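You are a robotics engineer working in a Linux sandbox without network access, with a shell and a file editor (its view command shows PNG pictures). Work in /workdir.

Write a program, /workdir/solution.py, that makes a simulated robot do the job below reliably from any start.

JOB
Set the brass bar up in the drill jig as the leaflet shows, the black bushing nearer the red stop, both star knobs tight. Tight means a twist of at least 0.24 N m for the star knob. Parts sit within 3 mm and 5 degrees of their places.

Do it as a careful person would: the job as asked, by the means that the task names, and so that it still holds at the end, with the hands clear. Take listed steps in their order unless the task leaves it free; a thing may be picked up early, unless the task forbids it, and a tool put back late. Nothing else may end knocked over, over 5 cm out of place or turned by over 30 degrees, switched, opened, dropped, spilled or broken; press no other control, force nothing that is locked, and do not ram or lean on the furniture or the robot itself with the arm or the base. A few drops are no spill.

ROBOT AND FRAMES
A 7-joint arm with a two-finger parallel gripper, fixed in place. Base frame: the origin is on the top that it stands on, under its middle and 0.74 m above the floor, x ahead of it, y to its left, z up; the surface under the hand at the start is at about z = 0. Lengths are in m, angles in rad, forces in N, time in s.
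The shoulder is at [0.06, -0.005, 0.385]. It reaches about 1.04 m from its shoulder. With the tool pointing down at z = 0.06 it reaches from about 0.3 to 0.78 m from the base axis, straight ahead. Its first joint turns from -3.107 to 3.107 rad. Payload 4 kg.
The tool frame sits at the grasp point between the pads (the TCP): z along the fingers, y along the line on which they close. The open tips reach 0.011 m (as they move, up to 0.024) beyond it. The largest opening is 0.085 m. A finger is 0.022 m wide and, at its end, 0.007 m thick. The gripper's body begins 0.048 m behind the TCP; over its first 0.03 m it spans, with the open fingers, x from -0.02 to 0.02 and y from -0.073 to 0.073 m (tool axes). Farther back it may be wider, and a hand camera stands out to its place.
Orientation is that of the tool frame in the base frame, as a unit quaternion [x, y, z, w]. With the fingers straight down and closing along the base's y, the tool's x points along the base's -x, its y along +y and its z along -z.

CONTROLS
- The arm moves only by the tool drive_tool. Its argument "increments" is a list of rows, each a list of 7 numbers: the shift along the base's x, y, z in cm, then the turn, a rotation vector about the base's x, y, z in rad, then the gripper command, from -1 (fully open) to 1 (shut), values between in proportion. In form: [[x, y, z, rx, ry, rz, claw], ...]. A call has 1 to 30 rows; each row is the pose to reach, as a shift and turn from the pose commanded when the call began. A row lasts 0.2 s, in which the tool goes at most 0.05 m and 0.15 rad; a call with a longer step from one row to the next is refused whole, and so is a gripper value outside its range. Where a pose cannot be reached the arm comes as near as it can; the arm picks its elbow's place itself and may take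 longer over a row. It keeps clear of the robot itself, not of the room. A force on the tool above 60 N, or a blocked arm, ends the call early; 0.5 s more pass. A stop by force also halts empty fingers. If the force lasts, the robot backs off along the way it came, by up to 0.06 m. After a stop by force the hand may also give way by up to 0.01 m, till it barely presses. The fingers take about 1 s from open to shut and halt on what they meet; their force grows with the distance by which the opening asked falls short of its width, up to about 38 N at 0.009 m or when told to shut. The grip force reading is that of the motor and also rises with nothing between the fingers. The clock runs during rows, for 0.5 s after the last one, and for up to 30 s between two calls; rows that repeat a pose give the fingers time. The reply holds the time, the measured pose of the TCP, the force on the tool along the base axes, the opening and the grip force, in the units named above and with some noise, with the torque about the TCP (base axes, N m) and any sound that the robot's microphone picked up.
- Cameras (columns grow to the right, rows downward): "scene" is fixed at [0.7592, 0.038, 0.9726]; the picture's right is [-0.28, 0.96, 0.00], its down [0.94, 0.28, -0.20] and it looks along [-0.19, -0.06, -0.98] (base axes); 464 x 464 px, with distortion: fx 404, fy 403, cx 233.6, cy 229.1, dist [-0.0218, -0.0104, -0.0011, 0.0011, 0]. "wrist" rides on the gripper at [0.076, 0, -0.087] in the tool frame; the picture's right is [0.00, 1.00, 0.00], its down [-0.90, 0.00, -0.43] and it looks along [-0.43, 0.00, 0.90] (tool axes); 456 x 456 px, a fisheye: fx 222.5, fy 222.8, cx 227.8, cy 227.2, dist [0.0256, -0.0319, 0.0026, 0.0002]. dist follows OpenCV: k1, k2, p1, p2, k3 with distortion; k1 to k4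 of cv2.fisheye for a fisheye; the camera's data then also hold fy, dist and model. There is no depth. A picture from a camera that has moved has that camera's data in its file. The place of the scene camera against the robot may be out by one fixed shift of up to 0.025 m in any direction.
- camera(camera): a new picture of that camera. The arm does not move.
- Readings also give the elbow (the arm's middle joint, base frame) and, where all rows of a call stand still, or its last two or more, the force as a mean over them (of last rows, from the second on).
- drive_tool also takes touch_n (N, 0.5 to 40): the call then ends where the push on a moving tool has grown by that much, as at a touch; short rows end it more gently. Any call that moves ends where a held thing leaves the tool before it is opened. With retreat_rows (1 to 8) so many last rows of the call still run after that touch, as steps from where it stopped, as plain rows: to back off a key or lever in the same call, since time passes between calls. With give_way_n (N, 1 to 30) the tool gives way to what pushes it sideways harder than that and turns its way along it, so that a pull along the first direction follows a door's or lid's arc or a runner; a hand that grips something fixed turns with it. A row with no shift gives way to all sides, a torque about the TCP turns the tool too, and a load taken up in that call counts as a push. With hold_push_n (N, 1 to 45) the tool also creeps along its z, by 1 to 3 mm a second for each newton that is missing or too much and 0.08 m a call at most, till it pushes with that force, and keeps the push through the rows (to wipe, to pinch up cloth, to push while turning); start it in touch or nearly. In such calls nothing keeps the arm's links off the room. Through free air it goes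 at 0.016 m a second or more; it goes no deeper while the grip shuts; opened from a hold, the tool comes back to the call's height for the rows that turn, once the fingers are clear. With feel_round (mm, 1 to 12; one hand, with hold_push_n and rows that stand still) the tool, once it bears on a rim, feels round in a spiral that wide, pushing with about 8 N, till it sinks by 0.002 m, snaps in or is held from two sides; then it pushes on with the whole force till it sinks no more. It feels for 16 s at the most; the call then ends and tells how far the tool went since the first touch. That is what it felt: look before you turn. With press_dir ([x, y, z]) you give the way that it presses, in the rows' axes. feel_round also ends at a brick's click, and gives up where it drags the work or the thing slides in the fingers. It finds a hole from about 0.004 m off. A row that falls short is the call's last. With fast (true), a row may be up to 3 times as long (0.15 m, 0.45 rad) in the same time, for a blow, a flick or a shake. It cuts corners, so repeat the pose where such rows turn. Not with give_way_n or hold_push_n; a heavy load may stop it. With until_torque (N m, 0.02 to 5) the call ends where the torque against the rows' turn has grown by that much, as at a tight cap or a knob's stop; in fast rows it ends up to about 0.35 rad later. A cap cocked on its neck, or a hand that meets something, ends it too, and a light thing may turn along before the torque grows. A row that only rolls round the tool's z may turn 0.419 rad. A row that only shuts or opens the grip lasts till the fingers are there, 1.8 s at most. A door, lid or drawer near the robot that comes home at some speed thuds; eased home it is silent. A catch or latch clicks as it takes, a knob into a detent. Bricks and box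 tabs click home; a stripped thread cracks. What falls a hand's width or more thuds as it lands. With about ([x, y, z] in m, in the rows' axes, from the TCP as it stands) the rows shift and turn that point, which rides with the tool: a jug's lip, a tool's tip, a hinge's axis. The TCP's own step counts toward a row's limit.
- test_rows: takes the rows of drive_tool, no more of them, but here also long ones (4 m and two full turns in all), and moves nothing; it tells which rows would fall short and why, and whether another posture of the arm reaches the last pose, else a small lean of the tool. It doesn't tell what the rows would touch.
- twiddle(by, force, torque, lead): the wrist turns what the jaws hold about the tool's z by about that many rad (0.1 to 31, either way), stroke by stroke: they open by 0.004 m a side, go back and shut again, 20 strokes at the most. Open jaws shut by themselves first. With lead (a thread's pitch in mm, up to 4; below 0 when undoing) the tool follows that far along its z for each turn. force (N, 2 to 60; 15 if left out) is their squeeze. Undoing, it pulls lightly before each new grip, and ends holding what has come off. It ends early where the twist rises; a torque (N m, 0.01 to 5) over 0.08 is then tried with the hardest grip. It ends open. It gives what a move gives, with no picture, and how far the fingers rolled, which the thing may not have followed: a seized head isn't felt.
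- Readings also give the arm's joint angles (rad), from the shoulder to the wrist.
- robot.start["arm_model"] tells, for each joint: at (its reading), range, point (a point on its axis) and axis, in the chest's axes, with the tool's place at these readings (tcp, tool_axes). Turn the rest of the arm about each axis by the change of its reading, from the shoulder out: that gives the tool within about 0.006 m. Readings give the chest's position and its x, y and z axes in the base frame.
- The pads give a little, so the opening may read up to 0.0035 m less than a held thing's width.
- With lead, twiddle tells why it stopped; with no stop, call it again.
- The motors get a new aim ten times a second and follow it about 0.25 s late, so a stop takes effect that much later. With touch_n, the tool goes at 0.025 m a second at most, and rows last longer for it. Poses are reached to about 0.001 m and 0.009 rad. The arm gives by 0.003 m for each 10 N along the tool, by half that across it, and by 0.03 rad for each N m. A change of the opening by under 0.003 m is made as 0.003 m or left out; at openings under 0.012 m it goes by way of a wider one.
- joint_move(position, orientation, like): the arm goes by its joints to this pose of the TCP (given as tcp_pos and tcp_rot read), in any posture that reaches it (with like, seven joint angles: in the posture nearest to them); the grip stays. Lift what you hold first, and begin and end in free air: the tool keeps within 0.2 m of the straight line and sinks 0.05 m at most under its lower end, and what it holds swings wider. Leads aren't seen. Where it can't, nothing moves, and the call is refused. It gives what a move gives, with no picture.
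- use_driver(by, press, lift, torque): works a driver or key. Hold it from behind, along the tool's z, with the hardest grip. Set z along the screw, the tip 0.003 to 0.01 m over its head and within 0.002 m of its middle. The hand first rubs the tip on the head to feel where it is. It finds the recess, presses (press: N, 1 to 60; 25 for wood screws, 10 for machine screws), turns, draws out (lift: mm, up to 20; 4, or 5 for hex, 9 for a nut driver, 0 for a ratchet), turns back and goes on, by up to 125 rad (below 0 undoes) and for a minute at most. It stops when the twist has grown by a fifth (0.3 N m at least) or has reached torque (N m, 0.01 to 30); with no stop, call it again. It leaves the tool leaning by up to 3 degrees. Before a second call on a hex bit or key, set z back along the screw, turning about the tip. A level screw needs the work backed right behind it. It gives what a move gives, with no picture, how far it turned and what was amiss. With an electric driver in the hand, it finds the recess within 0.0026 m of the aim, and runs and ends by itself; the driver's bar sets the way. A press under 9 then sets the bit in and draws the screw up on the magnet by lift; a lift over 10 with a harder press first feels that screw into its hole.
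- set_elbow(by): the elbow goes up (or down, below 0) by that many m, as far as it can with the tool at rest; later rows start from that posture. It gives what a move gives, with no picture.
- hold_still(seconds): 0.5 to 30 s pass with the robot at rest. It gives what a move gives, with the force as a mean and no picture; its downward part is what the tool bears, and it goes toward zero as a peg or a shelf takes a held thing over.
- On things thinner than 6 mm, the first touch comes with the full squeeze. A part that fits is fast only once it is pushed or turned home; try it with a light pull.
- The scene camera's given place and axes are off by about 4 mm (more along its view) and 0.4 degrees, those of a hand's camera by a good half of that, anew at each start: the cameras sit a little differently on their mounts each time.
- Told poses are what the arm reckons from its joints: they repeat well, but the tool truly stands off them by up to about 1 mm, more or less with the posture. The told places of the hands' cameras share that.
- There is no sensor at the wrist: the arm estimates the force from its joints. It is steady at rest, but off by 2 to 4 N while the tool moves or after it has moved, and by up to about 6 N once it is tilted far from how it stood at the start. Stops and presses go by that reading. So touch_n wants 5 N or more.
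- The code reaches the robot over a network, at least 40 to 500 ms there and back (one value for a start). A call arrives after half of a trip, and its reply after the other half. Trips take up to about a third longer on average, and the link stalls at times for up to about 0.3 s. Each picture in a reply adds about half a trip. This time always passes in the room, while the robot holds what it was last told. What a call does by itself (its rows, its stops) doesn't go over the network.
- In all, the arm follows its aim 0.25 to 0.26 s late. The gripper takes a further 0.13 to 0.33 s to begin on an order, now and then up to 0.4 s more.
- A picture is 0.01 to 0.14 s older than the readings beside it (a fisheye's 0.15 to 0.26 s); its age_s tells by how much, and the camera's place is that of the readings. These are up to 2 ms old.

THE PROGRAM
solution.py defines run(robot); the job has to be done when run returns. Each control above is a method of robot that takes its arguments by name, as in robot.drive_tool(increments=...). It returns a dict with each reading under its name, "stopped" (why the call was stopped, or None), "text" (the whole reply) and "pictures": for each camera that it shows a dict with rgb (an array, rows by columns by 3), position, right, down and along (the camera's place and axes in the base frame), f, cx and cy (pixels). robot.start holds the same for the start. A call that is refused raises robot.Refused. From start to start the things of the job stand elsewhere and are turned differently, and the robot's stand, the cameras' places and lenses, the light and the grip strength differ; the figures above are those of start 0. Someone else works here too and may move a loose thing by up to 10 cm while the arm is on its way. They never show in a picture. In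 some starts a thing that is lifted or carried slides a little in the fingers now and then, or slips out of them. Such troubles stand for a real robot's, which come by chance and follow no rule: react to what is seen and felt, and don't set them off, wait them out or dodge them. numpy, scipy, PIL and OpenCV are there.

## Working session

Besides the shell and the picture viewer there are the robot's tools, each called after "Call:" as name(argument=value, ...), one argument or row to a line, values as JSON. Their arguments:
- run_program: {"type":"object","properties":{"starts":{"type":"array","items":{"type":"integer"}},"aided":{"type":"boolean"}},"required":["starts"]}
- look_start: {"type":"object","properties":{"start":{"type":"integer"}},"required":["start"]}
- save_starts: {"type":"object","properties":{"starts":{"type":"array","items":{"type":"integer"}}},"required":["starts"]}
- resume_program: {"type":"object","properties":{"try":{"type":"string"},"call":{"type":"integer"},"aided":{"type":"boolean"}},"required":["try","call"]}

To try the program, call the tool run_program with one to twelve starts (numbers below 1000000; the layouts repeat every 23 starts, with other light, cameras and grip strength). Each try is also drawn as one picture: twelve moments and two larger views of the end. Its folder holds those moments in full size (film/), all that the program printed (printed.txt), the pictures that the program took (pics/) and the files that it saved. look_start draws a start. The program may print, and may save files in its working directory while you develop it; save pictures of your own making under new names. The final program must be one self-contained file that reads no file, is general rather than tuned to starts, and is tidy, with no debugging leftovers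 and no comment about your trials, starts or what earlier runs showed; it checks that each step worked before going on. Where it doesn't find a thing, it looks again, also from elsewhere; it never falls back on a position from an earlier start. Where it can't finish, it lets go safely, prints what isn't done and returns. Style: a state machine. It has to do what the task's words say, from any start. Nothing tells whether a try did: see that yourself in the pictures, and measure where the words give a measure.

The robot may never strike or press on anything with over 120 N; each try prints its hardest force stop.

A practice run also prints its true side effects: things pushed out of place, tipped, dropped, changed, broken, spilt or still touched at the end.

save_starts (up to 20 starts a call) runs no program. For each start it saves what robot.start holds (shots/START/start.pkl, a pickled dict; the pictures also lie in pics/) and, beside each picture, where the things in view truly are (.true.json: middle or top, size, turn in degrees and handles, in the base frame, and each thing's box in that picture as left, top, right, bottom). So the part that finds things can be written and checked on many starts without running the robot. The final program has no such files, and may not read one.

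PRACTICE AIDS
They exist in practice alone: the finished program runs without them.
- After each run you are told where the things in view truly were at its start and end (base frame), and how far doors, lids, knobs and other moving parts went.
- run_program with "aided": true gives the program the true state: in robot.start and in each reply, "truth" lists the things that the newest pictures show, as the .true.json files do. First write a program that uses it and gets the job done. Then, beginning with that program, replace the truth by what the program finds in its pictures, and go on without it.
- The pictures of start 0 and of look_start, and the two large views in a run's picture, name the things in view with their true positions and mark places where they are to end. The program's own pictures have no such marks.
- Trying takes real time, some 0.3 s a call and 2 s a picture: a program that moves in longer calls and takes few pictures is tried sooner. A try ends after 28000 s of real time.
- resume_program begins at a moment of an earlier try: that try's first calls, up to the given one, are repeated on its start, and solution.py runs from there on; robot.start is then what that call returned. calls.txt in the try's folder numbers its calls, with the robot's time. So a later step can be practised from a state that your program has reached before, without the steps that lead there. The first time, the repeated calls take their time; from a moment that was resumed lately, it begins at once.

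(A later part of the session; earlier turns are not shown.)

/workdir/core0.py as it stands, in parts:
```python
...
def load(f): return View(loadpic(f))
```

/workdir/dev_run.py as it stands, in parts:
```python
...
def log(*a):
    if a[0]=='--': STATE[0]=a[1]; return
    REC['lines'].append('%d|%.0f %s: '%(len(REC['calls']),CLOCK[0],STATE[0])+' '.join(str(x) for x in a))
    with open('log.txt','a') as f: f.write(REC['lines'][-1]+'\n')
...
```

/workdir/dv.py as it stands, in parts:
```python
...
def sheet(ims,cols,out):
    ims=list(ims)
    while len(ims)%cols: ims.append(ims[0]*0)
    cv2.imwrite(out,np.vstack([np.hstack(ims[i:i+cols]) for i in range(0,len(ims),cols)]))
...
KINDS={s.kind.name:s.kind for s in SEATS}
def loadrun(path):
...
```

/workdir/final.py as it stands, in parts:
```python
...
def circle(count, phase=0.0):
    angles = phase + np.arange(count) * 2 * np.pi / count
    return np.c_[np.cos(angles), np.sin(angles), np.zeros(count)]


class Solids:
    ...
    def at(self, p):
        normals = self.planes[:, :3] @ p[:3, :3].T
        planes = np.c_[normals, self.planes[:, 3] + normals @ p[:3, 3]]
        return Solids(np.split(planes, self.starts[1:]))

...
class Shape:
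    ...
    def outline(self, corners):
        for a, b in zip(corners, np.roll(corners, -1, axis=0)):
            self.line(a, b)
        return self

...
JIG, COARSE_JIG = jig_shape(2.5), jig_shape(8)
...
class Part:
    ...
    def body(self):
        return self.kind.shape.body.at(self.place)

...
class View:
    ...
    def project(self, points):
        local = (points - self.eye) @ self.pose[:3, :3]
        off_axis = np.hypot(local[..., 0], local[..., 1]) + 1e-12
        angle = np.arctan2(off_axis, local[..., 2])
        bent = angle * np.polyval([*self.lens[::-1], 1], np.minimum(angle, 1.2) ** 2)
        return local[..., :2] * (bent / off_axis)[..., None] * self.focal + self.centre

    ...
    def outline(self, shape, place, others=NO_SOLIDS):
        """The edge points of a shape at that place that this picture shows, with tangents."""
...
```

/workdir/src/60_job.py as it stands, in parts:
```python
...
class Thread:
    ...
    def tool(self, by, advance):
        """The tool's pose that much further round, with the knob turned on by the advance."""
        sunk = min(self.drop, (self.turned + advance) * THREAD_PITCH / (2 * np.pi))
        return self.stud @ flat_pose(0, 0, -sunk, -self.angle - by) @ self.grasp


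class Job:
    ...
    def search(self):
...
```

```bash
cd /workdir && awk -F'|' '$1>=92 && $1<=186' runs/027_start156/log.txt | grep -v "insert: down" | cut -c1-170 | head -60
```

```text
96|214 inspect: inspect vee block [-254.1   71.     0. ] [-0.  -0.  64.7] 0.31 0.27 T[-0.8  0.3 -0.1]/0
96|214 inspect: found []
96|214 inspect: home? 308.7 64.7 0.0
96|214 plan_grasp: plan 0.13 direct open 0.062 tilts [0.  0.1] grip [ 0.   0.  31.9] [  0. 180.   0.]
101|247 pick: hover [-0.2 -0.2 -0.   0.  -0.   4.8] 0.23
102|250 pick: at grasp [ 0.   0.6  0.1  1.6  1.1 -1.8] None [ 0.4 -2.   0.5]
103|252 pick: closed 0.044 22.7 [ 0.5 -2.   0.7]
104|254 lift: lift 0.044 [-0.7 -1.8 -1.6] None
110|263 align: held [-0.4  0.5 -0.2  0.2  0.4 -0.3] 0.29 0.044 T[0.4 0.1 0.1]/0
110|263 align: jig [-0.2  0.   0.  -0.   0.   0.4] 0.51
110|263 align: step [ -0.1   0.  -22.3   0.5   4.3   2. ]
113|267 align: held [-0.7  0.3 -0.2  0.1  1.3 -0.4] 0.31 0.044 T[ 0.1  0.4 -0.2]/0
113|267 align: jig [-0.3  0.1  0.  -0.  -0.   1.3] 0.62
113|267 align: step [-0.1 -0.2 -0.   0.7  5.2  3.3]
125|285 check_seat: jig [ 0.1 -0.1  0.  -0.   0.1 -2.1] 0.46
125|285 check_seat: seated 0.48 0.48 T[-1.3  0.1 -0.6]/0
125|285 check_seat: home? 0.5 0.3 0.0
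125|285 choose: == stop pin
133|300 inspect: inspect stop pin [395.1  83.5   6. ] [-0. -0. -0.] 0.33 0.14 T[-0.6 -0.  -0.4]/0
133|300 inspect: found []
133|300 inspect: home? 339.1 0.1 0.0
133|300 plan_grasp: plan 0.23 direct open 0.028 tilts [0.  0.1] grip [ 0.   0.  65.7] [  0. 180.   0.]
139|310 pick: hover [-0.5 -0.1  0.   0.  -0.   0. ] 0.24
140|313 pick: at grasp [ 0.4  0.1 -0.3 -1.6 -1.2 -2.5] None [-1.3 -0.3  0.8]
141|315 pick: closed 0.0101 23.1 [-1.3 -0.3  1.1]
142|317 lift: lift 0.0101 [ 0.  -0.8 -0.4] None
147|329 align: held [ 0.  -0.   0.  -1.2 -0.5  0. ] 0.13 0.0101 T[0.7 0.4 0.2]/0
147|329 align: jig [0.  0.3 0.  0.  0.  2. ] 0.57
147|329 align: step [ -0.    0.  -22.4   1.2   1.3  -0. ]
150|333 align: held [ 0.1 -0.1  0.  -0.7 -0.5  0. ] 0.11 0.0101 T[ 0.2  1.  -0.1]/0
150|333 align: jig [-0.  -0.1  0.   0.   0.  -1.6] 0.56
150|333 align: step [-0.4 -0.8 -0.   2.6  3.3 -0. ]
177|375 insert: TROUBLE the stop pin does not go into its seat 
181|380 align: held [ 0.   0.6  0.   0.4 -0.2 -0. ] 0.09 0.0101 T[ 0.2 -3.  -1.5]/11
181|380 align: jig [ 0.2 -0.2 -0.  -0.  -0.  -0.6] 0.55
181|380 align: step [  0.5   0.1 -21.7  -1.4  -2.8   0. ]
184|383 align: held [-0.   0.6  0.   0.7 -0.2 -0. ] 0.15 0.0101 T[-0.5 -3.1 -0.9]/11
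184|383 align: jig [-0.   0.1  0.   0.   0.   0.7] 0.59
184|383 align: step [ 0.2  0.4 -0.3 -1.3 -2.4  0. ]
```

```bash
cd /workdir && cat h1.py; export OMP_NUM_THREADS=1 OPENBLAS_NUM_THREADS=1; python h1.py runs/027_start156 137 185
```

```text
from dv import *
ims=[]
d=loadrun(sys.argv[1]); lo,hi=int(sys.argv[2]),int(sys.argv[3])
for v in d['views']:
    if lo<=v.call<=hi:
        items=[(KINDS[n].shape,p,NO_SOLIDS) for n,p,s in v.parts if s is None and n!=v.load]
        if v.load: items.append((KINDS[v.load].shape,v.tool@v.held,NO_SOLIDS))
        ims.append(draw(v,items if len(sys.argv)<5 else [],zoom=False,size=456,label='%s %d'%(v.state,v.call)))
sheet(ims[:6],3,'o.png')
```

```bash
cd /workdir && export OMP_NUM_THREADS=1 OPENBLAS_NUM_THREADS=1; cat > z1.py <<'E'
from dv import *
d=loadrun(sys.argv[1]); calls=list(map(int,sys.argv[2:])); ims=[]; ims2=[]
for v in d['views']:
    if v.call in calls:
        kind=KINDS[v.load]; p=v.tool@v.held
        u=v.project(v.outline(kind.shape,p)[0]); m=(u.min(0)+u.max(0))/2; k=400/110
        M=np.array([[k,0,200-k*m[0]],[0,k,200-k*m[1]]]); im=cv2.warpAffine(v.image[:,:,::-1].astype(np.float32).copy(),M,(400,400),flags=cv2.INTER_CUBIC); im=(255*(np.clip(im,0,255)/255)**0.65).astype(np.uint8)
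        ims.append(im); im=im.copy()
        for q in u@M[:,:2].T+M[:,2]: cv2.circle(im,tuple(int(x) for x in q),1,(0,255,0),-1)
        for q in v.project(v.outline(JIG,v.jig,kind.shape.body.at(p))[0])@M[:,:2].T+M[:,2]: cv2.circle(im,tuple(int(x) for x in q),1,(0,0,255),-1)
        ims2.append(im)
sheet(ims+ims2,len(ims),'o.png')
E
python z1.py runs/027_start156 147 150 181 184
```

```text
(no output)
```

View /workdir/o.png

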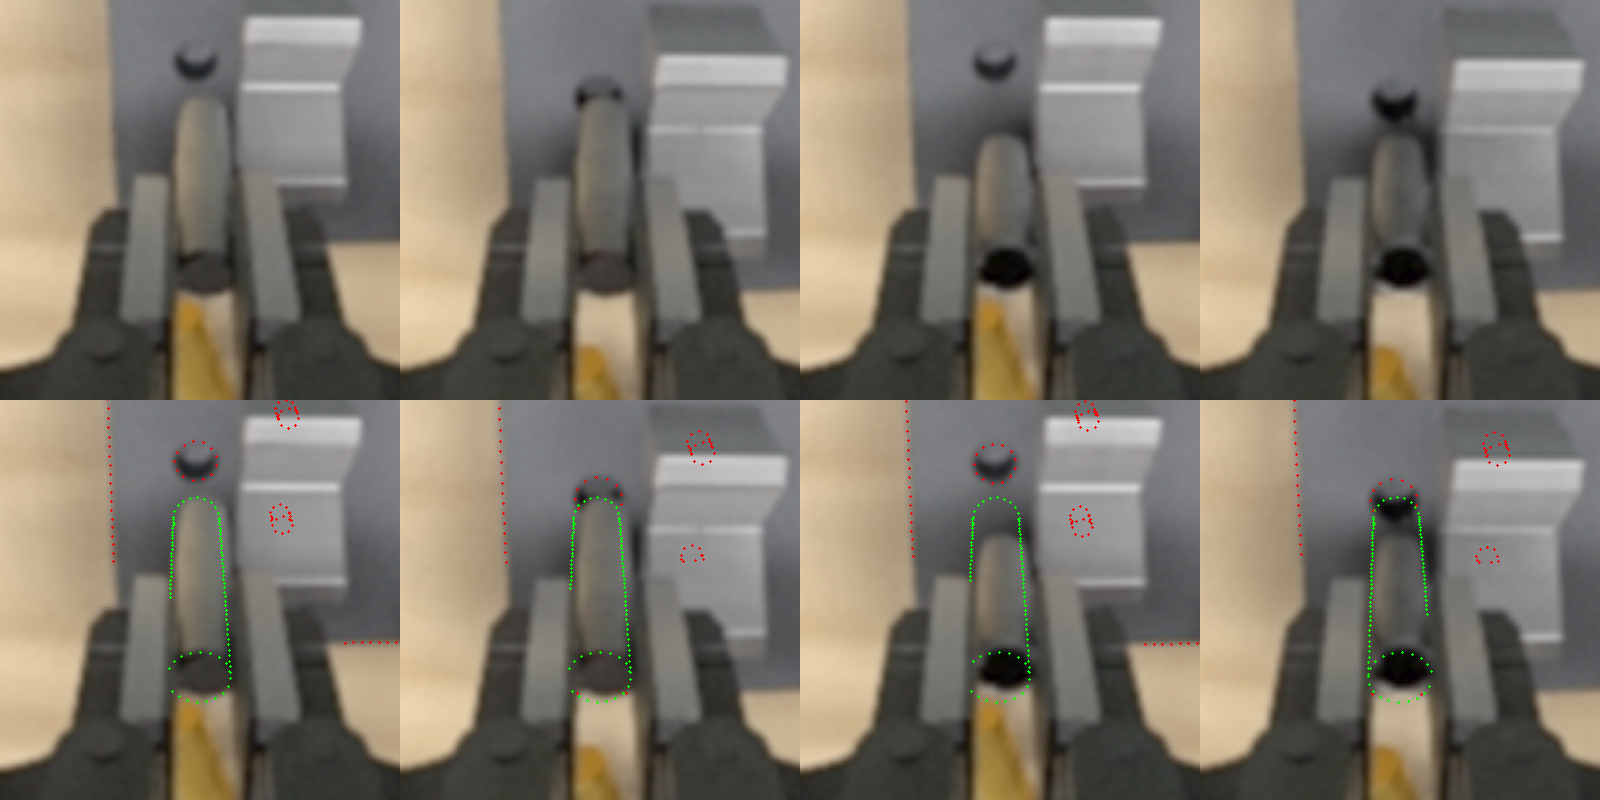

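```bash
cd /workdir && python - <<'E'
import glob,re,collections
S=collections.defaultdict(list)
for f in sorted(glob.glob('runs/02[2-7]_start*/log.txt')):
    seat=None; n=0; inj=False; last=None; held=''
    for l in open(f):
        if '== ' in l: seat=l.split('== ')[1].strip()
        if 'INJECT miss' in l: inj=True
        if 'align: held' in l: held=l.split(']')[1].split()[0]+' '+l.split()[-1] if 0 else l.strip().split('held')[1]
        if 'insert: down' in l:
            a=l.split('down')[1].split(']')[0]
            if a!=last: n+=1
            last=a
        elif n:
            if not inj: S[seat].append((n,f[5:-8],'TROUBLE' in l,held))
            n=0; inj=False; last=None
for k,v in S.items():
    print(k,len(v),collections.Counter(x[0] for x in v))
    for x in v:
        if x[0]>1: print('    ',x)
E
```

```text
vee block by the red stop 34 Counter({1: 31, 9: 2, 3: 1})
     (9, '025_start150', True, ' [ 0.2 -0.3  0.  -0.4 -0.4 -0.1] 0.13 0.0441 T[0.1 0.5 4. ]/0')
     (9, '025_start150', True, ' [ 0.1  0.4  0.1  0.2 -0.4  0.2] 0.06 0.0441 T[ 0.2 -0.6  4.1]/1')
     (3, '026_start155', False, ' [ 0.5 -0.4  0.1  0.5 -0.5 -0.6] 0.19 0.044 T[ 0.2 -0.1  0.3]/0')
vee block by the pin 38 Counter({1: 33, 9: 4, 8: 1})
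     (8, '022_start22', False, ' [ 0.1  0.8  0.   0.5 -0.1  0.3] 0.14 0.0439 T[ 0.4  0.3 -2.7]/15')
     (9, '025_start150', True, ' [ 0.  -0.1  0.   0.2  0.  -0.3] 0.07 0.0441 T[-0.8 -0.4  5.2]/0')
     (9, '025_start150', True, ' [ 0.  -0.3  0.  -0.1 -0.  -0.2] 0.08 0.0441 T[-0.7 -0.9  5.4]/0')
     (9, '025_start150', True, ' [ 0.  -0.3 -0.   0.3 -0.  -0.4] 0.05 0.0441 T[-2.   0.1 15.4]/0')
     (9, '025_start150', True, ' [ 0.  -0.2  0.   0.3 -0.  -0.3] 0.04 0.0441 T[-1.9 -0.5 15.1]/0')
stop pin 34 Counter({1: 29, 3: 3, 9: 2})
     (3, '024_start121', False, ' [-0.   0.4 -0.  -0.5  0.2 -0. ] 0.13 0.0099 T[ 0.2  0.9 -0.4]/0')
     (3, '025_start150', False, ' [ 0.1  0.5  0.  -0.1 -0.7 -0. ] 0.2 0.0101 T[-1.   0.  -1.6]/0')
     (9, '027_start156', True, ' [ 0.1 -0.1  0.  -0.7 -0.5  0. ] 0.11 0.0101 T[ 0.2  1.  -0.1]/0')
     (9, '027_start156', True, ' [-0.   0.6  0.   0.7 -0.2 -0. ] 0.15 0.0101 T[-0.5 -3.1 -0.9]/11')
     (3, '027_start175', False, ' [ 0.2 -0.2  0.   0.5 -0.9  0. ] 0.32 0.0101 T[-0.3  1.7 -2.8]/0')
brass bar 30 Counter({1: 30})
black bushing 28 Counter({1: 26, 2: 1, 3: 1})
     (2, '024_start117', False, ' [-0.1  0.4 -0.1  0.1  0.3 -0. ] 0.18 0.0196 T[ 0.  -0.1 -0.3]/0')
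     (3, '026_start155', False, ' [ 0.2  0.   0.1 -0.3 -0.3  0. ] 0.28 0.02 T[ 0.2 -0.2 -0.1]/0')
gold bushing 30 Counter({1: 29, 3: 1})
     (3, '022_start33', False, ' [-0.2 -0.2 -0.   0.   0.1  0. ] 0.21 0.0199 T[ 1.5  0.2 -0.6]/1')
first star knob 31 Counter({1: 30, 9: 1})
     (9, '022_start33', True, ' [-0.  -0.3  0.  -0.1  0.2 -0.1] 0.13 0.0324 T[-0.  -0.2 -0.1]/7')
second star knob 28 Counter({1: 27, 9: 1})
     (9, '022_start33', True, ' [ 0.3  0.3  0.1  0.1 -0.4 -0. ] 0.25 0.0324 T[ 0.6 -0.5  0.7]/1')
bushing plate 28 Counter({1: 27, 2: 1})
     (2, '022_start8', False, ' [ 0.  -0.8  0.   0.3 -0.   0.2] 0.09 0.058 T[ 1.3 -0.   4.9]/0')
```

```bash
cd /workdir && cp -r src src_028 && python fin.py && cp final.py solution.py && grep -n "log(\|truth\|TRUTH\|open(" solution.py; python -c "import solution"
```

```text
once: ['__add__']
attr never read: set()
unused in find_all {'mask'}
2226 lines
523:        logs = np.log(self.image + 8)
```

Call:
run_program(
  starts=[184,185,186,187,188,189,190,191,192,193],
)

```text
start 184: the program ran to its end; ended at 1172 s after 563 calls; force stops 0; side effects: none; picture: runs/028_start184/film.png
truly, at the start (base frame, m): vee block middle [0.323, -0.179, 0.02], turned 122.0 degrees; vee block middle [0.296, -0.045, 0.021], turned -23.0 degrees; stop pin middle [0.661, 0.293, 0.034], turned 45.0 degrees; brass bar middle [0.402, 0.206, 0.01], turned -159.0 degrees; bushing plate middle [0.575, 0.04, 0.011], turned 61.0 degrees; black drill bushing middle [0.759, 0.027, 0.011], turned 159.0 degrees; gold drill bushing middle [0.72, 0.296, 0.011], turned -47.0 degrees; star knob middle [0.637, 0.135, 0.019], turned -94.0 degrees; star knob middle [0.61, 0.201, 0.019], turned -179.0 degrees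; jig base middle [0.441, -0.045, 0.045], turned 45.0 degrees; jig kit board middle [0.502, 0.078, 0.011], turned 45.0 degrees
truly, at the end (base frame, m): vee block middle [0.407, -0.078, 0.041], turned -135.0 degrees; vee block middle [0.471, -0.014, 0.041], turned -135.0 degrees; stop pin middle [0.486, 0.002, 0.04], turned -74.0 degrees; brass bar middle [0.44, -0.045, 0.054], turned -135.0 degrees; bushing plate middle [0.439, -0.046, 0.07], turned 45.0 degrees; black drill bushing middle [0.429, -0.056, 0.076], turned 159.0 degrees; gold drill bushing middle [0.45, -0.035, 0.076], turned -32.0 degrees; star knob middle [0.412, -0.019, 0.088], turned 102.0 degrees; star knob middle [0.466, -0.072, 0.088], turned 138.0 degrees; jig base middle [0.439, -0.046, 0.045], turned 45.0 degrees; jig kit board middle [0.501, 0.077, 0.011], turned 45.0 degrees; drill jig leaflet middle [0.287, 0.293, 0.133], turned 45.0 degrees
truly, parts that move: mower starter handle slides from 0 (shut) to 450 (open) mm: -0 at the start, -0 to -0 on the way, -0 at the end
The vee block by the red stop is in place.
The vee block by the pin is in place.
The stop pin is in place.
The brass bar is in place.
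The bushing plate is in place.
The black bushing is in place.
The gold bushing is in place.
The first star knob is in place.
The second star knob is in place.

start 185: the program ran to its end; ended at 1263 s after 581 calls; force stops 0; side effects: none; picture: runs/028_start185/film.png
truly, at the start (base frame, m): vee block middle [0.359, -0.229, 0.021], turned -14.0 degrees; vee block middle [0.25, -0.083, 0.021], turned 84.0 degrees; stop pin middle [0.626, 0.258, 0.034], turned 45.0 degrees; brass bar middle [0.478, 0.297, 0.01], turned -163.0 degrees; bushing plate middle [0.594, -0.115, 0.005], turned 33.0 degrees; black drill bushing middle [0.687, 0.014, 0.011], turned 82.0 degrees; gold drill bushing middle [0.659, 0.132, 0.017], turned -152.0 degrees; star knob middle [0.846, 0.127, 0.013], turned 93.0 degrees; star knob middle [0.619, 0.105, 0.019], turned 167.0 degrees; drill jig leaflet middle [0.29, 0.292, 0.133], turned 47.0 degrees; jig kit board middle [0.467, 0.043, 0.011], turned 45.0 degrees; jig base middle [0.405, -0.08, 0.045], turned 45.0 degrees; beige work shorts middle [0.796, 0.423, 0.037], its own corners (two of the hem, then the upper outer ends) [[0.754, 0.396, 0.005], [0.842, 0.317, 0.005], [0.928, 0.383, 0.007], [0.841, 0.508, 0.007]], the middle of its top edge [0.865, 0.383, 0.005], 18% lying open
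truly, at the end (base frame, m): vee block middle [0.375, -0.112, 0.041], turned -135.0 degrees; vee block middle [0.439, -0.049, 0.041], turned -135.0 degrees; stop pin middle [0.454, -0.033, 0.04], turned 134.0 degrees; brass bar middle [0.407, -0.081, 0.054], turned -135.0 degrees; bushing plate middle [0.406, -0.08, 0.07], turned -135.0 degrees; black drill bushing middle [0.396, -0.091, 0.076], turned 82.0 degrees; gold drill bushing middle [0.417, -0.07, 0.076], turned -3.0 degrees; star knob middle [0.38, -0.053, 0.088], turned -98.0 degrees; star knob middle [0.434, -0.107, 0.088], turned -161.0 degrees; jig base middle [0.407, -0.08, 0.045], turned 45.0 degrees; jig kit board middle [0.468, 0.042, 0.011], turned 45.0 degrees; drill jig leaflet middle [0.29, 0.292, 0.133], turned 47.0 degrees
truly, parts that move: mower starter handle slides from 0 (shut) to 450 (open) mm: -0 at the start, -0 to -0 on the way, -0 at the end
The vee block by the red stop is in place.
The vee block by the pin is in place.
The stop pin is in place.
The brass bar is in place.
The bushing plate is in place.
The black bushing is in place.
The gold bushing is in place.
The first star knob is in place.
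The second star knob is in place.

start 186: the program ran to its end; ended at 1273 s after 617 calls; force stops 0; side effects: none; picture: runs/028_start186/film.png
truly, at the start (base frame, m): vee block middle [0.303, -0.194, 0.021], turned 80.0 degrees; vee block middle [0.241, -0.11, 0.021], turned -82.0 degrees; stop pin middle [0.626, 0.258, 0.034], turned 45.0 degrees; brass bar middle [0.26, 0.004, 0.016], turned 112.0 degrees; bushing plate middle [0.554, 0.016, 0.011], turned 121.0 degrees; black drill bushing middle [0.726, 0.252, 0.011], turned -82.0 degrees; gold drill bushing middle [0.746, 0.015, 0.011], turned 36.0 degrees; star knob middle [0.839, 0.113, 0.013], turned -158.0 degrees; star knob middle [0.739, 0.11, 0.014], turned -72.0 degrees; drill jig leaflet middle [0.28, 0.279, 0.133], turned 44.0 degrees; jig kit board middle [0.467, 0.042, 0.011], turned 45.0 degrees
truly, at the end (base frame, m): vee block middle [0.437, -0.048, 0.041], turned 45.0 degrees; vee block middle [0.373, -0.112, 0.041], turned 45.0 degrees; stop pin middle [0.452, -0.033, 0.04], turned -45.0 degrees; brass bar middle [0.405, -0.08, 0.054], turned -135.0 degrees; bushing plate middle [0.405, -0.08, 0.07], turned 45.0 degrees; black drill bushing middle [0.395, -0.091, 0.076], turned 24.0 degrees; gold drill bushing middle [0.416, -0.07, 0.076], turned 111.0 degrees; star knob middle [0.378, -0.053, 0.088], turned -160.0 degrees; star knob middle [0.432, -0.107, 0.088], turned -158.0 degrees; jig base middle [0.405, -0.08, 0.045], turned 45.0 degrees; jig kit board middle [0.467, 0.042, 0.011], turned 45.0 degrees; drill jig leaflet middle [0.28, 0.279, 0.133], turned 44.0 degrees
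truly, parts that move: mower starter handle slides from 0 (shut) to 450 (open) mm: -0 at the start, -0 to -0 on the way, -0 at the end
The vee block by the red stop is in place.
The vee block by the pin is in place.
The stop pin is in place.
The brass bar is in place.
The bushing plate is in place.
The black bushing is in place.
The gold bushing is in place.
The first star knob is in place.
The second star knob is in place.

start 187: the program ran to its end; ended at 1166 s after 554 calls; force stops 0; side effects: none; picture: runs/028_start187/film.png
truly, at the start (base frame, m): vee block middle [0.409, 0.118, 0.021], turned 5.0 degrees; vee block middle [0.307, 0.123, 0.021], turned -111.0 degrees; stop pin middle [0.26, 0.675, 0.034], turned 90.0 degrees; brass bar middle [0.225, 0.47, 0.016], turned -51.0 degrees; bushing plate middle [0.439, 0.477, 0.01], turned 142.0 degrees; black drill bushing middle [0.323, 0.613, 0.017], turned 6.0 degrees; gold drill bushing middle [0.519, 0.624, 0.011], turned -126.0 degrees; star knob middle [0.337, 0.536, 0.019], turned 102.0 degrees; star knob middle [0.467, 0.594, 0.013], turned -27.0 degrees; drill jig leaflet middle [0.039, 0.478, 0.133], turned 86.0 degrees; jig kit board middle [0.3, 0.41, 0.011], turned 90.0 degrees; jig base middle [0.343, 0.28, 0.045], turned 90.0 degrees
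truly, at the end (base frame, m): vee block middle [0.342, 0.326, 0.041], turned 90.0 degrees; vee block middle [0.342, 0.236, 0.041], turned 90.0 degrees; stop pin middle [0.342, 0.347, 0.04], turned -15.0 degrees; brass bar middle [0.342, 0.281, 0.054], turned 90.0 degrees; bushing plate middle [0.342, 0.281, 0.07], turned 90.0 degrees; black drill bushing middle [0.342, 0.266, 0.076], turned 21.0 degrees; gold drill bushing middle [0.342, 0.296, 0.076], turned 69.0 degrees; star knob middle [0.38, 0.28, 0.088], turned -173.0 degrees; star knob middle [0.304, 0.281, 0.088], turned 8.0 degrees; jig base middle [0.342, 0.281, 0.045], turned 90.0 degrees; jig kit board middle [0.3, 0.41, 0.011], turned 90.0 degrees; drill jig leaflet middle [0.039, 0.478, 0.133], turned 86.0 degrees
The vee block by the red stop is in place.
The vee block by the pin is in place.
The stop pin is in place.
The brass bar is in place.
The bushing plate is in place.
The black bushing is in place.
The gold bushing is in place.
The first star knob is in place.
The second star knob is in place.

start 188: the program ran to its end; ended at 1589 s after 735 calls; force stops 0; side effects: none; picture: runs/028_start188/film.png
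truly, at the start (base frame, m): vee block middle [0.207, 0.222, 0.015], turned 6.0 degrees; vee block middle [0.135, 0.067, 0.019], turned 39.0 degrees; stop pin middle [0.647, -0.237, 0.034], turned -45.0 degrees; brass bar middle [0.413, 0.097, 0.016], turned 137.0 degrees; bushing plate middle [0.364, -0.237, 0.009], turned 162.0 degrees; black drill bushing middle [0.549, -0.355, 0.017], turned 13.0 degrees; gold drill bushing middle [0.538, -0.424, 0.011], turned -151.0 degrees; star knob middle [0.65, -0.333, 0.016], turned -137.0 degrees; star knob middle [0.532, -0.175, 0.019], turned 83.0 degrees; jig kit board middle [0.431, -0.078, 0.011], turned -45.0 degrees; jig base middle [0.309, -0.016, 0.045], turned -45.0 degrees
truly, at the end (base frame, m): vee block middle [0.34, -0.047, 0.041], turned -45.0 degrees; vee block middle [0.277, 0.017, 0.041], turned -45.0 degrees; stop pin middle [0.356, -0.063, 0.04], turned 45.0 degrees; brass bar middle [0.309, -0.015, 0.054], turned 135.0 degrees; bushing plate middle [0.309, -0.015, 0.07], turned -45.0 degrees; black drill bushing middle [0.299, -0.004, 0.076], turned 27.0 degrees; gold drill bushing middle [0.32, -0.026, 0.076], turned 164.0 degrees; star knob middle [0.282, -0.042, 0.088], turned -66.0 degrees; star knob middle [0.336, 0.011, 0.088], turned 109.0 degrees; jig base middle [0.309, -0.015, 0.045], turned -45.0 degrees; jig kit board middle [0.431, -0.077, 0.011], turned -45.0 degrees; drill jig leaflet middle [0.556, 0.175, 0.133], turned -43.0 degrees
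truly, parts that move: mower starter handle slides from 0 (shut) to 450 (open) mm: -0 at the start, -0 to -0 on the way, -0 at the end
The vee block by the red stop is in place.
The vee block by the pin is in place.
The stop pin is in place.
The brass bar is in place.
The bushing plate is in place.
The black bushing is in place.
The gold bushing is in place.
The first star knob is in place.
inspect: the star knob is not where it seemed to be
The second star knob is in place.

start 189: the program ran to its end; ended at 1354 s after 566 calls; force stops 0; side effects: none; picture: runs/028_start189/film.png
truly, at the start (base frame, m): vee block middle [0.229, -0.213, 0.021], turned -19.0 degrees; vee block middle [0.169, -0.172, 0.019], turned 84.0 degrees; stop pin middle [0.555, 0.258, 0.034], turned 45.0 degrees; brass bar middle [0.191, 0.055, 0.01], turned 39.0 degrees; bushing plate middle [0.454, 0.041, 0.011], turned -67.0 degrees; black drill bushing middle [0.635, 0.227, 0.017], turned -26.0 degrees; gold drill bushing middle [0.67, 0.249, 0.011], turned 90.0 degrees; star knob middle [0.64, 0.14, 0.019], turned -109.0 degrees; star knob middle [0.666, 0.031, 0.013], turned 99.0 degrees; jig base middle [0.334, -0.08, 0.045], turned 45.0 degrees
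truly, at the end (base frame, m): vee block middle [0.366, -0.048, 0.041], turned -135.0 degrees; vee block middle [0.302, -0.112, 0.041], turned -135.0 degrees; stop pin middle [0.381, -0.033, 0.04], turned 135.0 degrees; brass bar middle [0.334, -0.08, 0.054], turned 45.0 degrees; bushing plate middle [0.334, -0.08, 0.07], turned 45.0 degrees; black drill bushing middle [0.323, -0.09, 0.076], turned -80.0 degrees; gold drill bushing middle [0.344, -0.069, 0.076], turned -90.0 degrees; star knob middle [0.361, -0.107, 0.088], turned -92.0 degrees; star knob middle [0.307, -0.053, 0.088], turned -36.0 degrees; jig base middle [0.334, -0.08, 0.045], turned 45.0 degrees; jig kit board middle [0.396, 0.043, 0.011], turned 45.0 degrees; drill jig leaflet middle [0.245, 0.298, 0.133], turned 48.0 degrees
truly, parts that move: mower starter handle slides from 0 (shut) to 450 (open) mm: -0 at the start, -0 to -0 on the way, -0 at the end
The vee block by the red stop is in place.
The vee block by the pin is in place.
The stop pin is in place.
The brass bar is in place.
The bushing plate is in place.
The black bushing is in place.
The gold bushing is in place.
The first star knob is in place.
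The second star knob is in place.

start 190: the program ran to its end; ended at 2182 s after 836 calls; force stops 0; side effects: none; picture: runs/028_start190/film.png
truly, at the start (base frame, m): vee block middle [0.14, -0.313, 0.021], turned -48.0 degrees; vee block middle [0.045, -0.28, 0.015], turned 27.0 degrees; stop pin middle [0.675, -0.26, 0.034], turned 0.0 degrees; brass bar middle [0.509, -0.177, 0.016], turned -122.0 degrees; bushing plate middle [0.446, -0.437, 0.01], turned -132.0 degrees; black drill bushing middle [0.591, -0.363, 0.017], turned -77.0 degrees; gold drill bushing middle [0.53, -0.297, 0.017], turned 56.0 degrees; star knob middle [0.587, -0.449, 0.014], turned 25.0 degrees; star knob middle [0.742, -0.326, 0.013], turned 2.0 degrees; jig base middle [0.28, -0.343, 0.045], turned 0.0 degrees
truly, at the end (base frame, m): vee block middle [0.324, -0.343, 0.041], turned 0.0 degrees; vee block middle [0.234, -0.343, 0.041], turned 0.0 degrees; stop pin middle [0.345, -0.343, 0.04], turned 151.0 degrees; brass bar middle [0.279, -0.343, 0.054], turned 0.0 degrees; bushing plate middle [0.279, -0.342, 0.07], turned -180.0 degrees; black drill bushing middle [0.264, -0.342, 0.076], turned -91.0 degrees; gold drill bushing middle [0.294, -0.342, 0.076], turned 86.0 degrees; star knob middle [0.279, -0.38, 0.088], turned -86.0 degrees; star knob middle [0.279, -0.304, 0.088], turned -88.0 degrees; jig base middle [0.279, -0.342, 0.045], turned 0.0 degrees; jig kit board middle [0.409, -0.3, 0.011], turned 0.0 degrees; drill jig leaflet middle [0.383, 0.004, 0.133], turned 3.0 degrees
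truly, parts that move: mower starter handle slides from 0 (shut) to 450 (open) mm: -0 at the start, -0 to -0 on the way, -0 at the end; mower bail turns from 0 (shut) to 36 (open) degrees: -0 at the start, -0 to -0 on the way, -0 at the end
The vee block by the red stop is in place.
carry: a move was stopped: the held thing left the tool; the commanded pose is now the measured one
lift: a move was stopped: stopped in row 5: the held thing left the tool; the commanded pose is now the measured one
carry: a move was stopped: the held thing left the tool; the commanded pose is now the measured one
The vee block by the pin is in place.
carry: a move was stopped: the held thing left the tool; the commanded pose is now the measured one
The stop pin is in place.
The brass bar is in place.
inspect: the bushing plate is not where it seemed to be
carry: a move was stopped: the held thing left the tool; the commanded pose is now the measured one
The bushing plate is in place.
The black bushing is in place.
The gold bushing is in place.
The first star knob is in place.
inspect: the star knob is not where it seemed to be
There is no room to take the star knob.
carry: a move was stopped: the held thing left the tool; the commanded pose is now the measured one
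The second star knob is in place.

start 191: the program ran to its end; ended at 1154 s after 580 calls; force stops 0; side effects: none; picture: runs/028_start191/film.png
truly, at the start (base frame, m): vee block middle [0.022, -0.243, 0.015], turned -147.0 degrees; vee block middle [0.101, -0.288, 0.021], turned 121.0 degrees; stop pin middle [0.625, -0.26, 0.034], turned 0.0 degrees; brass bar middle [0.27, -0.149, 0.01], turned 7.0 degrees; bushing plate middle [0.377, -0.357, 0.011], turned 20.0 degrees; black drill bushing middle [0.483, -0.379, 0.017], turned -125.0 degrees; gold drill bushing middle [0.661, -0.488, 0.011], turned -32.0 degrees; star knob middle [0.567, -0.346, 0.019], turned -101.0 degrees; star knob middle [0.54, -0.514, 0.013], turned -36.0 degrees; jig kit board middle [0.36, -0.3, 0.011], turned 0.0 degrees; jig base middle [0.23, -0.343, 0.045], turned 0.0 degrees; drill jig leaflet middle [0.425, -0.01, 0.133], turned 1.0 degrees
truly, at the end (base frame, m): vee block middle [0.274, -0.342, 0.041], turned 180.0 degrees; vee block middle [0.185, -0.342, 0.041], turned 180.0 degrees; stop pin middle [0.297, -0.342, 0.04], turned -165.0 degrees; brass bar middle [0.23, -0.342, 0.054], turned 0.0 degrees; bushing plate middle [0.229, -0.341, 0.07], turned 180.0 degrees; black drill bushing middle [0.214, -0.341, 0.076], turned -169.0 degrees; gold drill bushing middle [0.244, -0.341, 0.076], turned -151.0 degrees; star knob middle [0.23, -0.304, 0.088], turned -25.0 degrees; star knob middle [0.23, -0.38, 0.088], turned -24.0 degrees; jig base middle [0.23, -0.342, 0.045], turned 0.0 degrees; jig kit board middle [0.36, -0.3, 0.011], turned 0.0 degrees; drill jig leaflet middle [0.425, -0.01, 0.133], turned 1.0 degrees
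The vee block by the red stop is in place.
The vee block by the pin is in place.
The stop pin is in place.
The brass bar is in place.
The bushing plate is in place.
The black bushing is in place.
The gold bushing is in place.
The first star knob is in place.
The second star knob is in place.

start 192: the program ran to its end; ended at 1468 s after 647 calls; force stops 0; side effects: none; picture: runs/028_start192/film.png
truly, at the start (base frame, m): vee block middle [0.294, -0.086, 0.021], turned 94.0 degrees; vee block middle [0.223, -0.166, 0.015], turned 109.0 degrees; stop pin middle [0.661, 0.294, 0.034], turned 45.0 degrees; brass bar middle [0.428, 0.168, 0.016], turned -14.0 degrees; bushing plate middle [0.628, 0.013, 0.01], turned -141.0 degrees; black drill bushing middle [0.738, 0.176, 0.017], turned -152.0 degrees; gold drill bushing middle [0.733, 0.028, 0.011], turned -57.0 degrees; star knob middle [0.646, 0.168, 0.019], turned -12.0 degrees; star knob middle [0.745, 0.305, 0.013], turned -116.0 degrees; jig base middle [0.441, -0.044, 0.045], turned 45.0 degrees
truly, at the end (base frame, m): vee block middle [0.471, -0.012, 0.041], turned 45.0 degrees; vee block middle [0.408, -0.075, 0.041], turned 45.0 degrees; stop pin middle [0.486, 0.003, 0.04], turned -60.0 degrees; brass bar middle [0.44, -0.043, 0.054], turned 45.0 degrees; bushing plate middle [0.439, -0.044, 0.07], turned 45.0 degrees; black drill bushing middle [0.429, -0.055, 0.076], turned 178.0 degrees; gold drill bushing middle [0.449, -0.033, 0.076], turned 14.0 degrees; star knob middle [0.413, -0.017, 0.088], turned -102.0 degrees; star knob middle [0.466, -0.071, 0.088], turned 151.0 degrees; jig base middle [0.439, -0.044, 0.045], turned 45.0 degrees; jig kit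 board middle [0.501, 0.079, 0.011], turned 45.0 degrees; drill jig leaflet middle [0.313, 0.305, 0.133], turned 46.0 degrees
truly, parts that move: mower starter handle slides from 0 (shut) to 450 (open) mm: -0 at the start, -0 to -0 on the way, -0 at the end
The vee block by the red stop is in place.
The vee block by the pin is in place.
The stop pin is in place.
The brass bar is in place.
The bushing plate is in place.
The black bushing is in place.
The gold bushing is in place.
The first star knob is in place.
carry: a move was stopped: the held thing left the tool; the commanded pose is now the measured one
carry: found no way to carry the star knob
The second star knob is in place.

start 193: the program ran to its end; ended at 1342 s after 625 calls; force stops 0; side effects: none; picture: runs/028_start193/film.png
truly, at the start (base frame, m): vee block middle [0.22, -0.175, 0.015], turned -75.0 degrees; vee block middle [0.366, -0.205, 0.021], turned -123.0 degrees; stop pin middle [0.661, 0.293, 0.034], turned 45.0 degrees; brass bar middle [0.305, 0.06, 0.016], turned 172.0 degrees; bushing plate middle [0.593, 0.071, 0.011], turned 175.0 degrees; black drill bushing middle [0.738, 0.311, 0.011], turned 114.0 degrees; gold drill bushing middle [0.73, 0.26, 0.017], turned 65.0 degrees; star knob middle [0.84, 0.188, 0.013], turned -17.0 degrees; star knob middle [0.658, 0.227, 0.019], turned 122.0 degrees; drill jig leaflet middle [0.265, 0.29, 0.133], turned 44.0 degrees; jig kit board middle [0.502, 0.078, 0.011], turned 45.0 degrees; jig base middle [0.441, -0.045, 0.045], turned 45.0 degrees
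truly, at the end (base frame, m): vee block middle [0.409, -0.075, 0.041], turned 45.0 degrees; vee block middle [0.472, -0.011, 0.041], turned -135.0 degrees; stop pin middle [0.488, 0.004, 0.04], turned -45.0 degrees; brass bar middle [0.441, -0.043, 0.054], turned -135.0 degrees; bushing plate middle [0.44, -0.043, 0.07], turned 45.0 degrees; black drill bushing middle [0.43, -0.053, 0.076], turned 37.0 degrees; gold drill bushing middle [0.451, -0.032, 0.076], turned 79.0 degrees; star knob middle [0.467, -0.07, 0.088], turned 140.0 degrees; star knob middle [0.413, -0.016, 0.088], turned 15.0 degrees; jig base middle [0.44, -0.043, 0.045], turned 45.0 degrees; jig kit board middle [0.502, 0.079, 0.011], turned 45.0 degrees; drill jig leaflet middle [0.265, 0.29, 0.133], turned 44.0 degrees
truly, parts that move: mower starter handle slides from 0 (shut) to 450 (open) mm: -0 at the start, -0 to -0 on the way, -0 at the end; mower bail turns from 0 (shut) to 36 (open) degrees: -0 at the start, -0 to -0 on the way, -0 at the end
The vee block by the red stop is in place.
lift: a move was stopped: stopped in row 3: the held thing left the tool; the commanded pose is now the measured one
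The vee block by the pin is in place.
The stop pin is in place.
The brass bar is in place.
The bushing plate is in place.
The black bushing is in place.
The gold bushing is in place.
The first star knob is in place.
carry: a move was stopped: the held thing left the tool; the commanded pose is now the measured one
The second star knob is in place.
```

```bash
cd /workdir; cmp solution.py final.py && echo same; ls runs/028_start184 runs/028_start184/film | head -40; tail -22 runs/028_start184/calls.txt | cut -c1-330
```

```text
same
runs/028_start184:
calls.txt
film
film.png
pics
printed.txt
solution.py

runs/028_start184/film:
00_0s.png
01_48s.png
02_98s.png
03_150s.png
04_196s.png
05_281s.png
06_356s.png
07_498s.png
08_619s.png
09_770s.png
10_1059s.png
11_1172s.png
542 1143.8 s camera
543 1145.8 s drive_tool
544 1146.9 s drive_tool
545 1148.6 s drive_tool
546 1149.7 s hold_still
547 1149.8 s camera
548 1151.2 s drive_tool
549 1153.2 s drive_tool
550 1155.1 s drive_tool
551 1158.3 s joint_move
552 1159.4 s hold_still
553 1159.4 s camera
554 1161.3 s joint_move
555 1162.3 s hold_still
556 1162.4 s camera
557 1165.2 s joint_move
558 1166.3 s hold_still
559 1166.4 s camera
560 1168.4 s joint_move
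561 1169.5 s hold_still
562 1169.5 s camera
563 1171.7 s drive_tool
```

View /workdir/runs/028_start190/film.png

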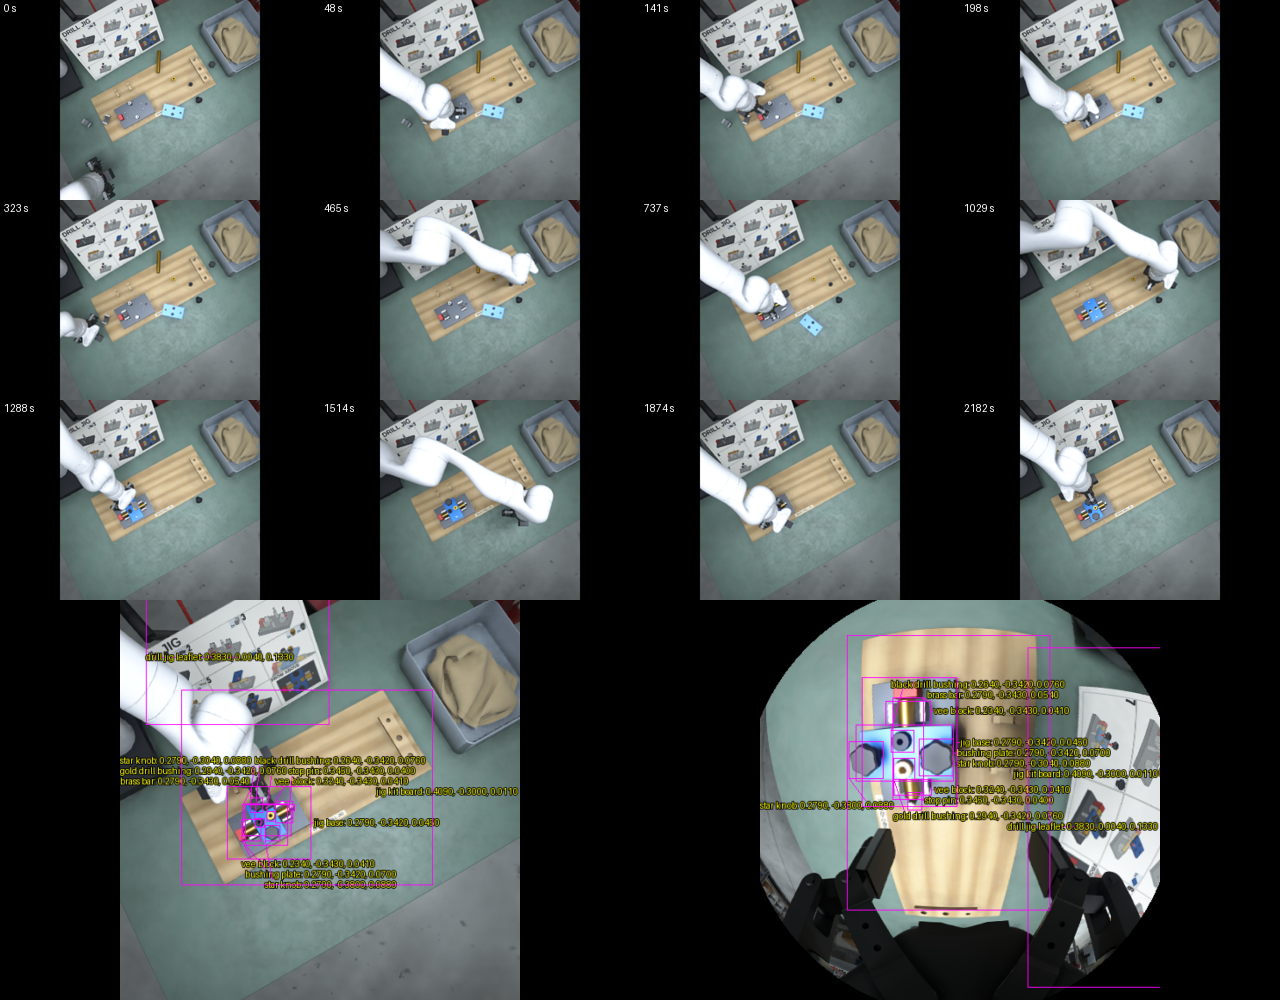

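```bash
cd /workdir && cat > tq.py <<'E'
import pickle,glob,re,numpy as np
for f in sorted(glob.glob('runs/02[4-7]_start*/data.pkl')):
    R=pickle.load(open(f,'rb')); C=R['calls']; L=R['lines']; out=[]
    for i,l in enumerate(L):
        if 'check_seat: seated' in l:
            prev=[x for x in L[max(0,i-5):i] if 'draw_tight: stroke' in x][-2:]
            s=[]
            for x in prev:
                n=int(x.split('|')[0]); k=next(j for j in range(n-1,0,-1) if 'until_torque' in C[j][1])
                r=C[k][2]; s.append('%s%.2f lag%s'%('S' if r['stopped'] else '-',r['ft_torque'][2],re.search(r'lag (\S+)',x).group(1)))
                g=r['grip_force']; last=r
            if s: out.append(' '.join(s)+' g%.0f'%g)
    print(f[5:-9],' | '.join(out))
print(last['text']); print(last['stopped'])
E
python tq.py
```

```text
024_start117 S-0.20 lag3 S-0.19 lag1 g30 | S-0.21 lag7 S-0.29 lag1 g30
024_start120 S-0.42 lag5 S-0.34 lag3 g40 | S-0.17 lag1 S-0.27 lag0 g41
024_start121 S-0.32 lag2 S-0.31 lag2 g30 | S-0.30 lag3 S-0.48 lag2 g30
024_start122 S-0.49 lag4 S-0.41 lag1 g38 | S-0.49 lag0 S-0.17 lag1 g38
024_start125 S-0.22 lag0 S-0.33 lag1 g25 | S-0.06 lag1 S-0.04 lag1 g25
025_start138 S-0.33 lag0 S-0.37 lag1 g41 | S-0.28 lag1 S-0.13 lag0 g41
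025_start139 --0.10 lag23 S-0.29 lag6 g28 | S-0.36 lag0 S-0.47 lag1 g28
025_start141 S0.32 lag1 S-0.48 lag8 g32 | S-0.28 lag1 S-0.10 lag2 g31
025_start142 S-0.32 lag1 S-0.33 lag0 g44 | S-0.49 lag0 S0.19 lag1 g44
025_start146 S-0.16 lag5 S0.01 lag6 g29 | S-0.27 lag3 S-0.14 lag2 g29
025_start147 S0.01 lag1 S-0.32 lag1 g38 | S-0.13 lag0 S-0.10 lag0 g39
025_start149 S0.17 lag0 S-0.09 lag5 g23 | S-0.46 lag2 S-0.70 lag2 g23
025_start150 S-0.48 lag3 S-0.50 lag1 g45 | S0.10 lag2 S0.18 lag4 g45
025_start151 
026_start152 S-0.02 lag5 S0.24 lag2 g28 | S-0.05 lag6 S-0.09 lag2 g28
026_start153 S-0.32 lag1 S-0.32 lag0 g31 | S-0.12 lag0 S-0.15 lag0 g31
026_start154 S0.05 lag0 S0.11 lag1 g33 | S-0.34 lag4 S-0.06 lag1 g33
026_start155 S-0.30 lag1 S-0.18 lag1 g26 | S-0.08 lag0 S-0.37 lag0 g26
026_start156 
026_start157 S-0.01 lag30 S-0.01 lag3 g22 | S-0.21 lag10 -0.33 lag28 g20
026_start158 S-0.04 lag1 --0.04 lag24 g26 | S0.28 lag13 S-0.04 lag3 g25
026_start159 S-0.23 lag3 S-0.37 lag1 g31 | S-0.52 lag0 S-0.44 lag0 g31
026_start160 S0.22 lag2 -0.45 lag25 g22 | S0.02 lag24 S-0.08 lag2 g22
026_start174 S-0.27 lag1 S-0.52 lag0 g43 | S-0.63 lag1 S-0.23 lag1 g42
027_start156 -0.21 lag29 S-0.13 lag1 g22 | S-0.03 lag1 S-0.17 lag0 g22
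027_start175 -0.30 lag29 -0.20 lag27 g21 | --0.08 lag27 -0.05 lag27 g21
027_start177 S0.11 lag1 S-0.05 lag1 g39 | S0.25 lag2 S-0.11 lag1 g38
time: 1465.5
tcp_pos: [0.3972, -0.0006, 0.1142]
tcp_rot: [-0.467, 0.884, 0.0, 0.001]
wrist_force: [-0.7, -2.0, -1.2]
ft_torque: [0.42, -0.02, -0.11]
gripper_width: 0.0316
grip_force: 38.5
joint angles: [0.377, 0.675, 0.527, 2.239, -0.852, 0.433, -1.318]
elbow: [0.3091, 0.0921, 0.7111]
joints allow a turn about the tool's z of: [2.094, -6.283]
chest position: [-0.0001, -0.0, 0.3848]
chest axes: [[1.0, 0.0, 0.0], [0.0, 1.0, 0.0], [0.0, 0.0, 1.0]]
stopped in row 3: the torque grew by the amount asked; the commanded pose is now the measured one
stopped in row 3: the torque grew by the amount asked; the commanded pose is now the measured one
```

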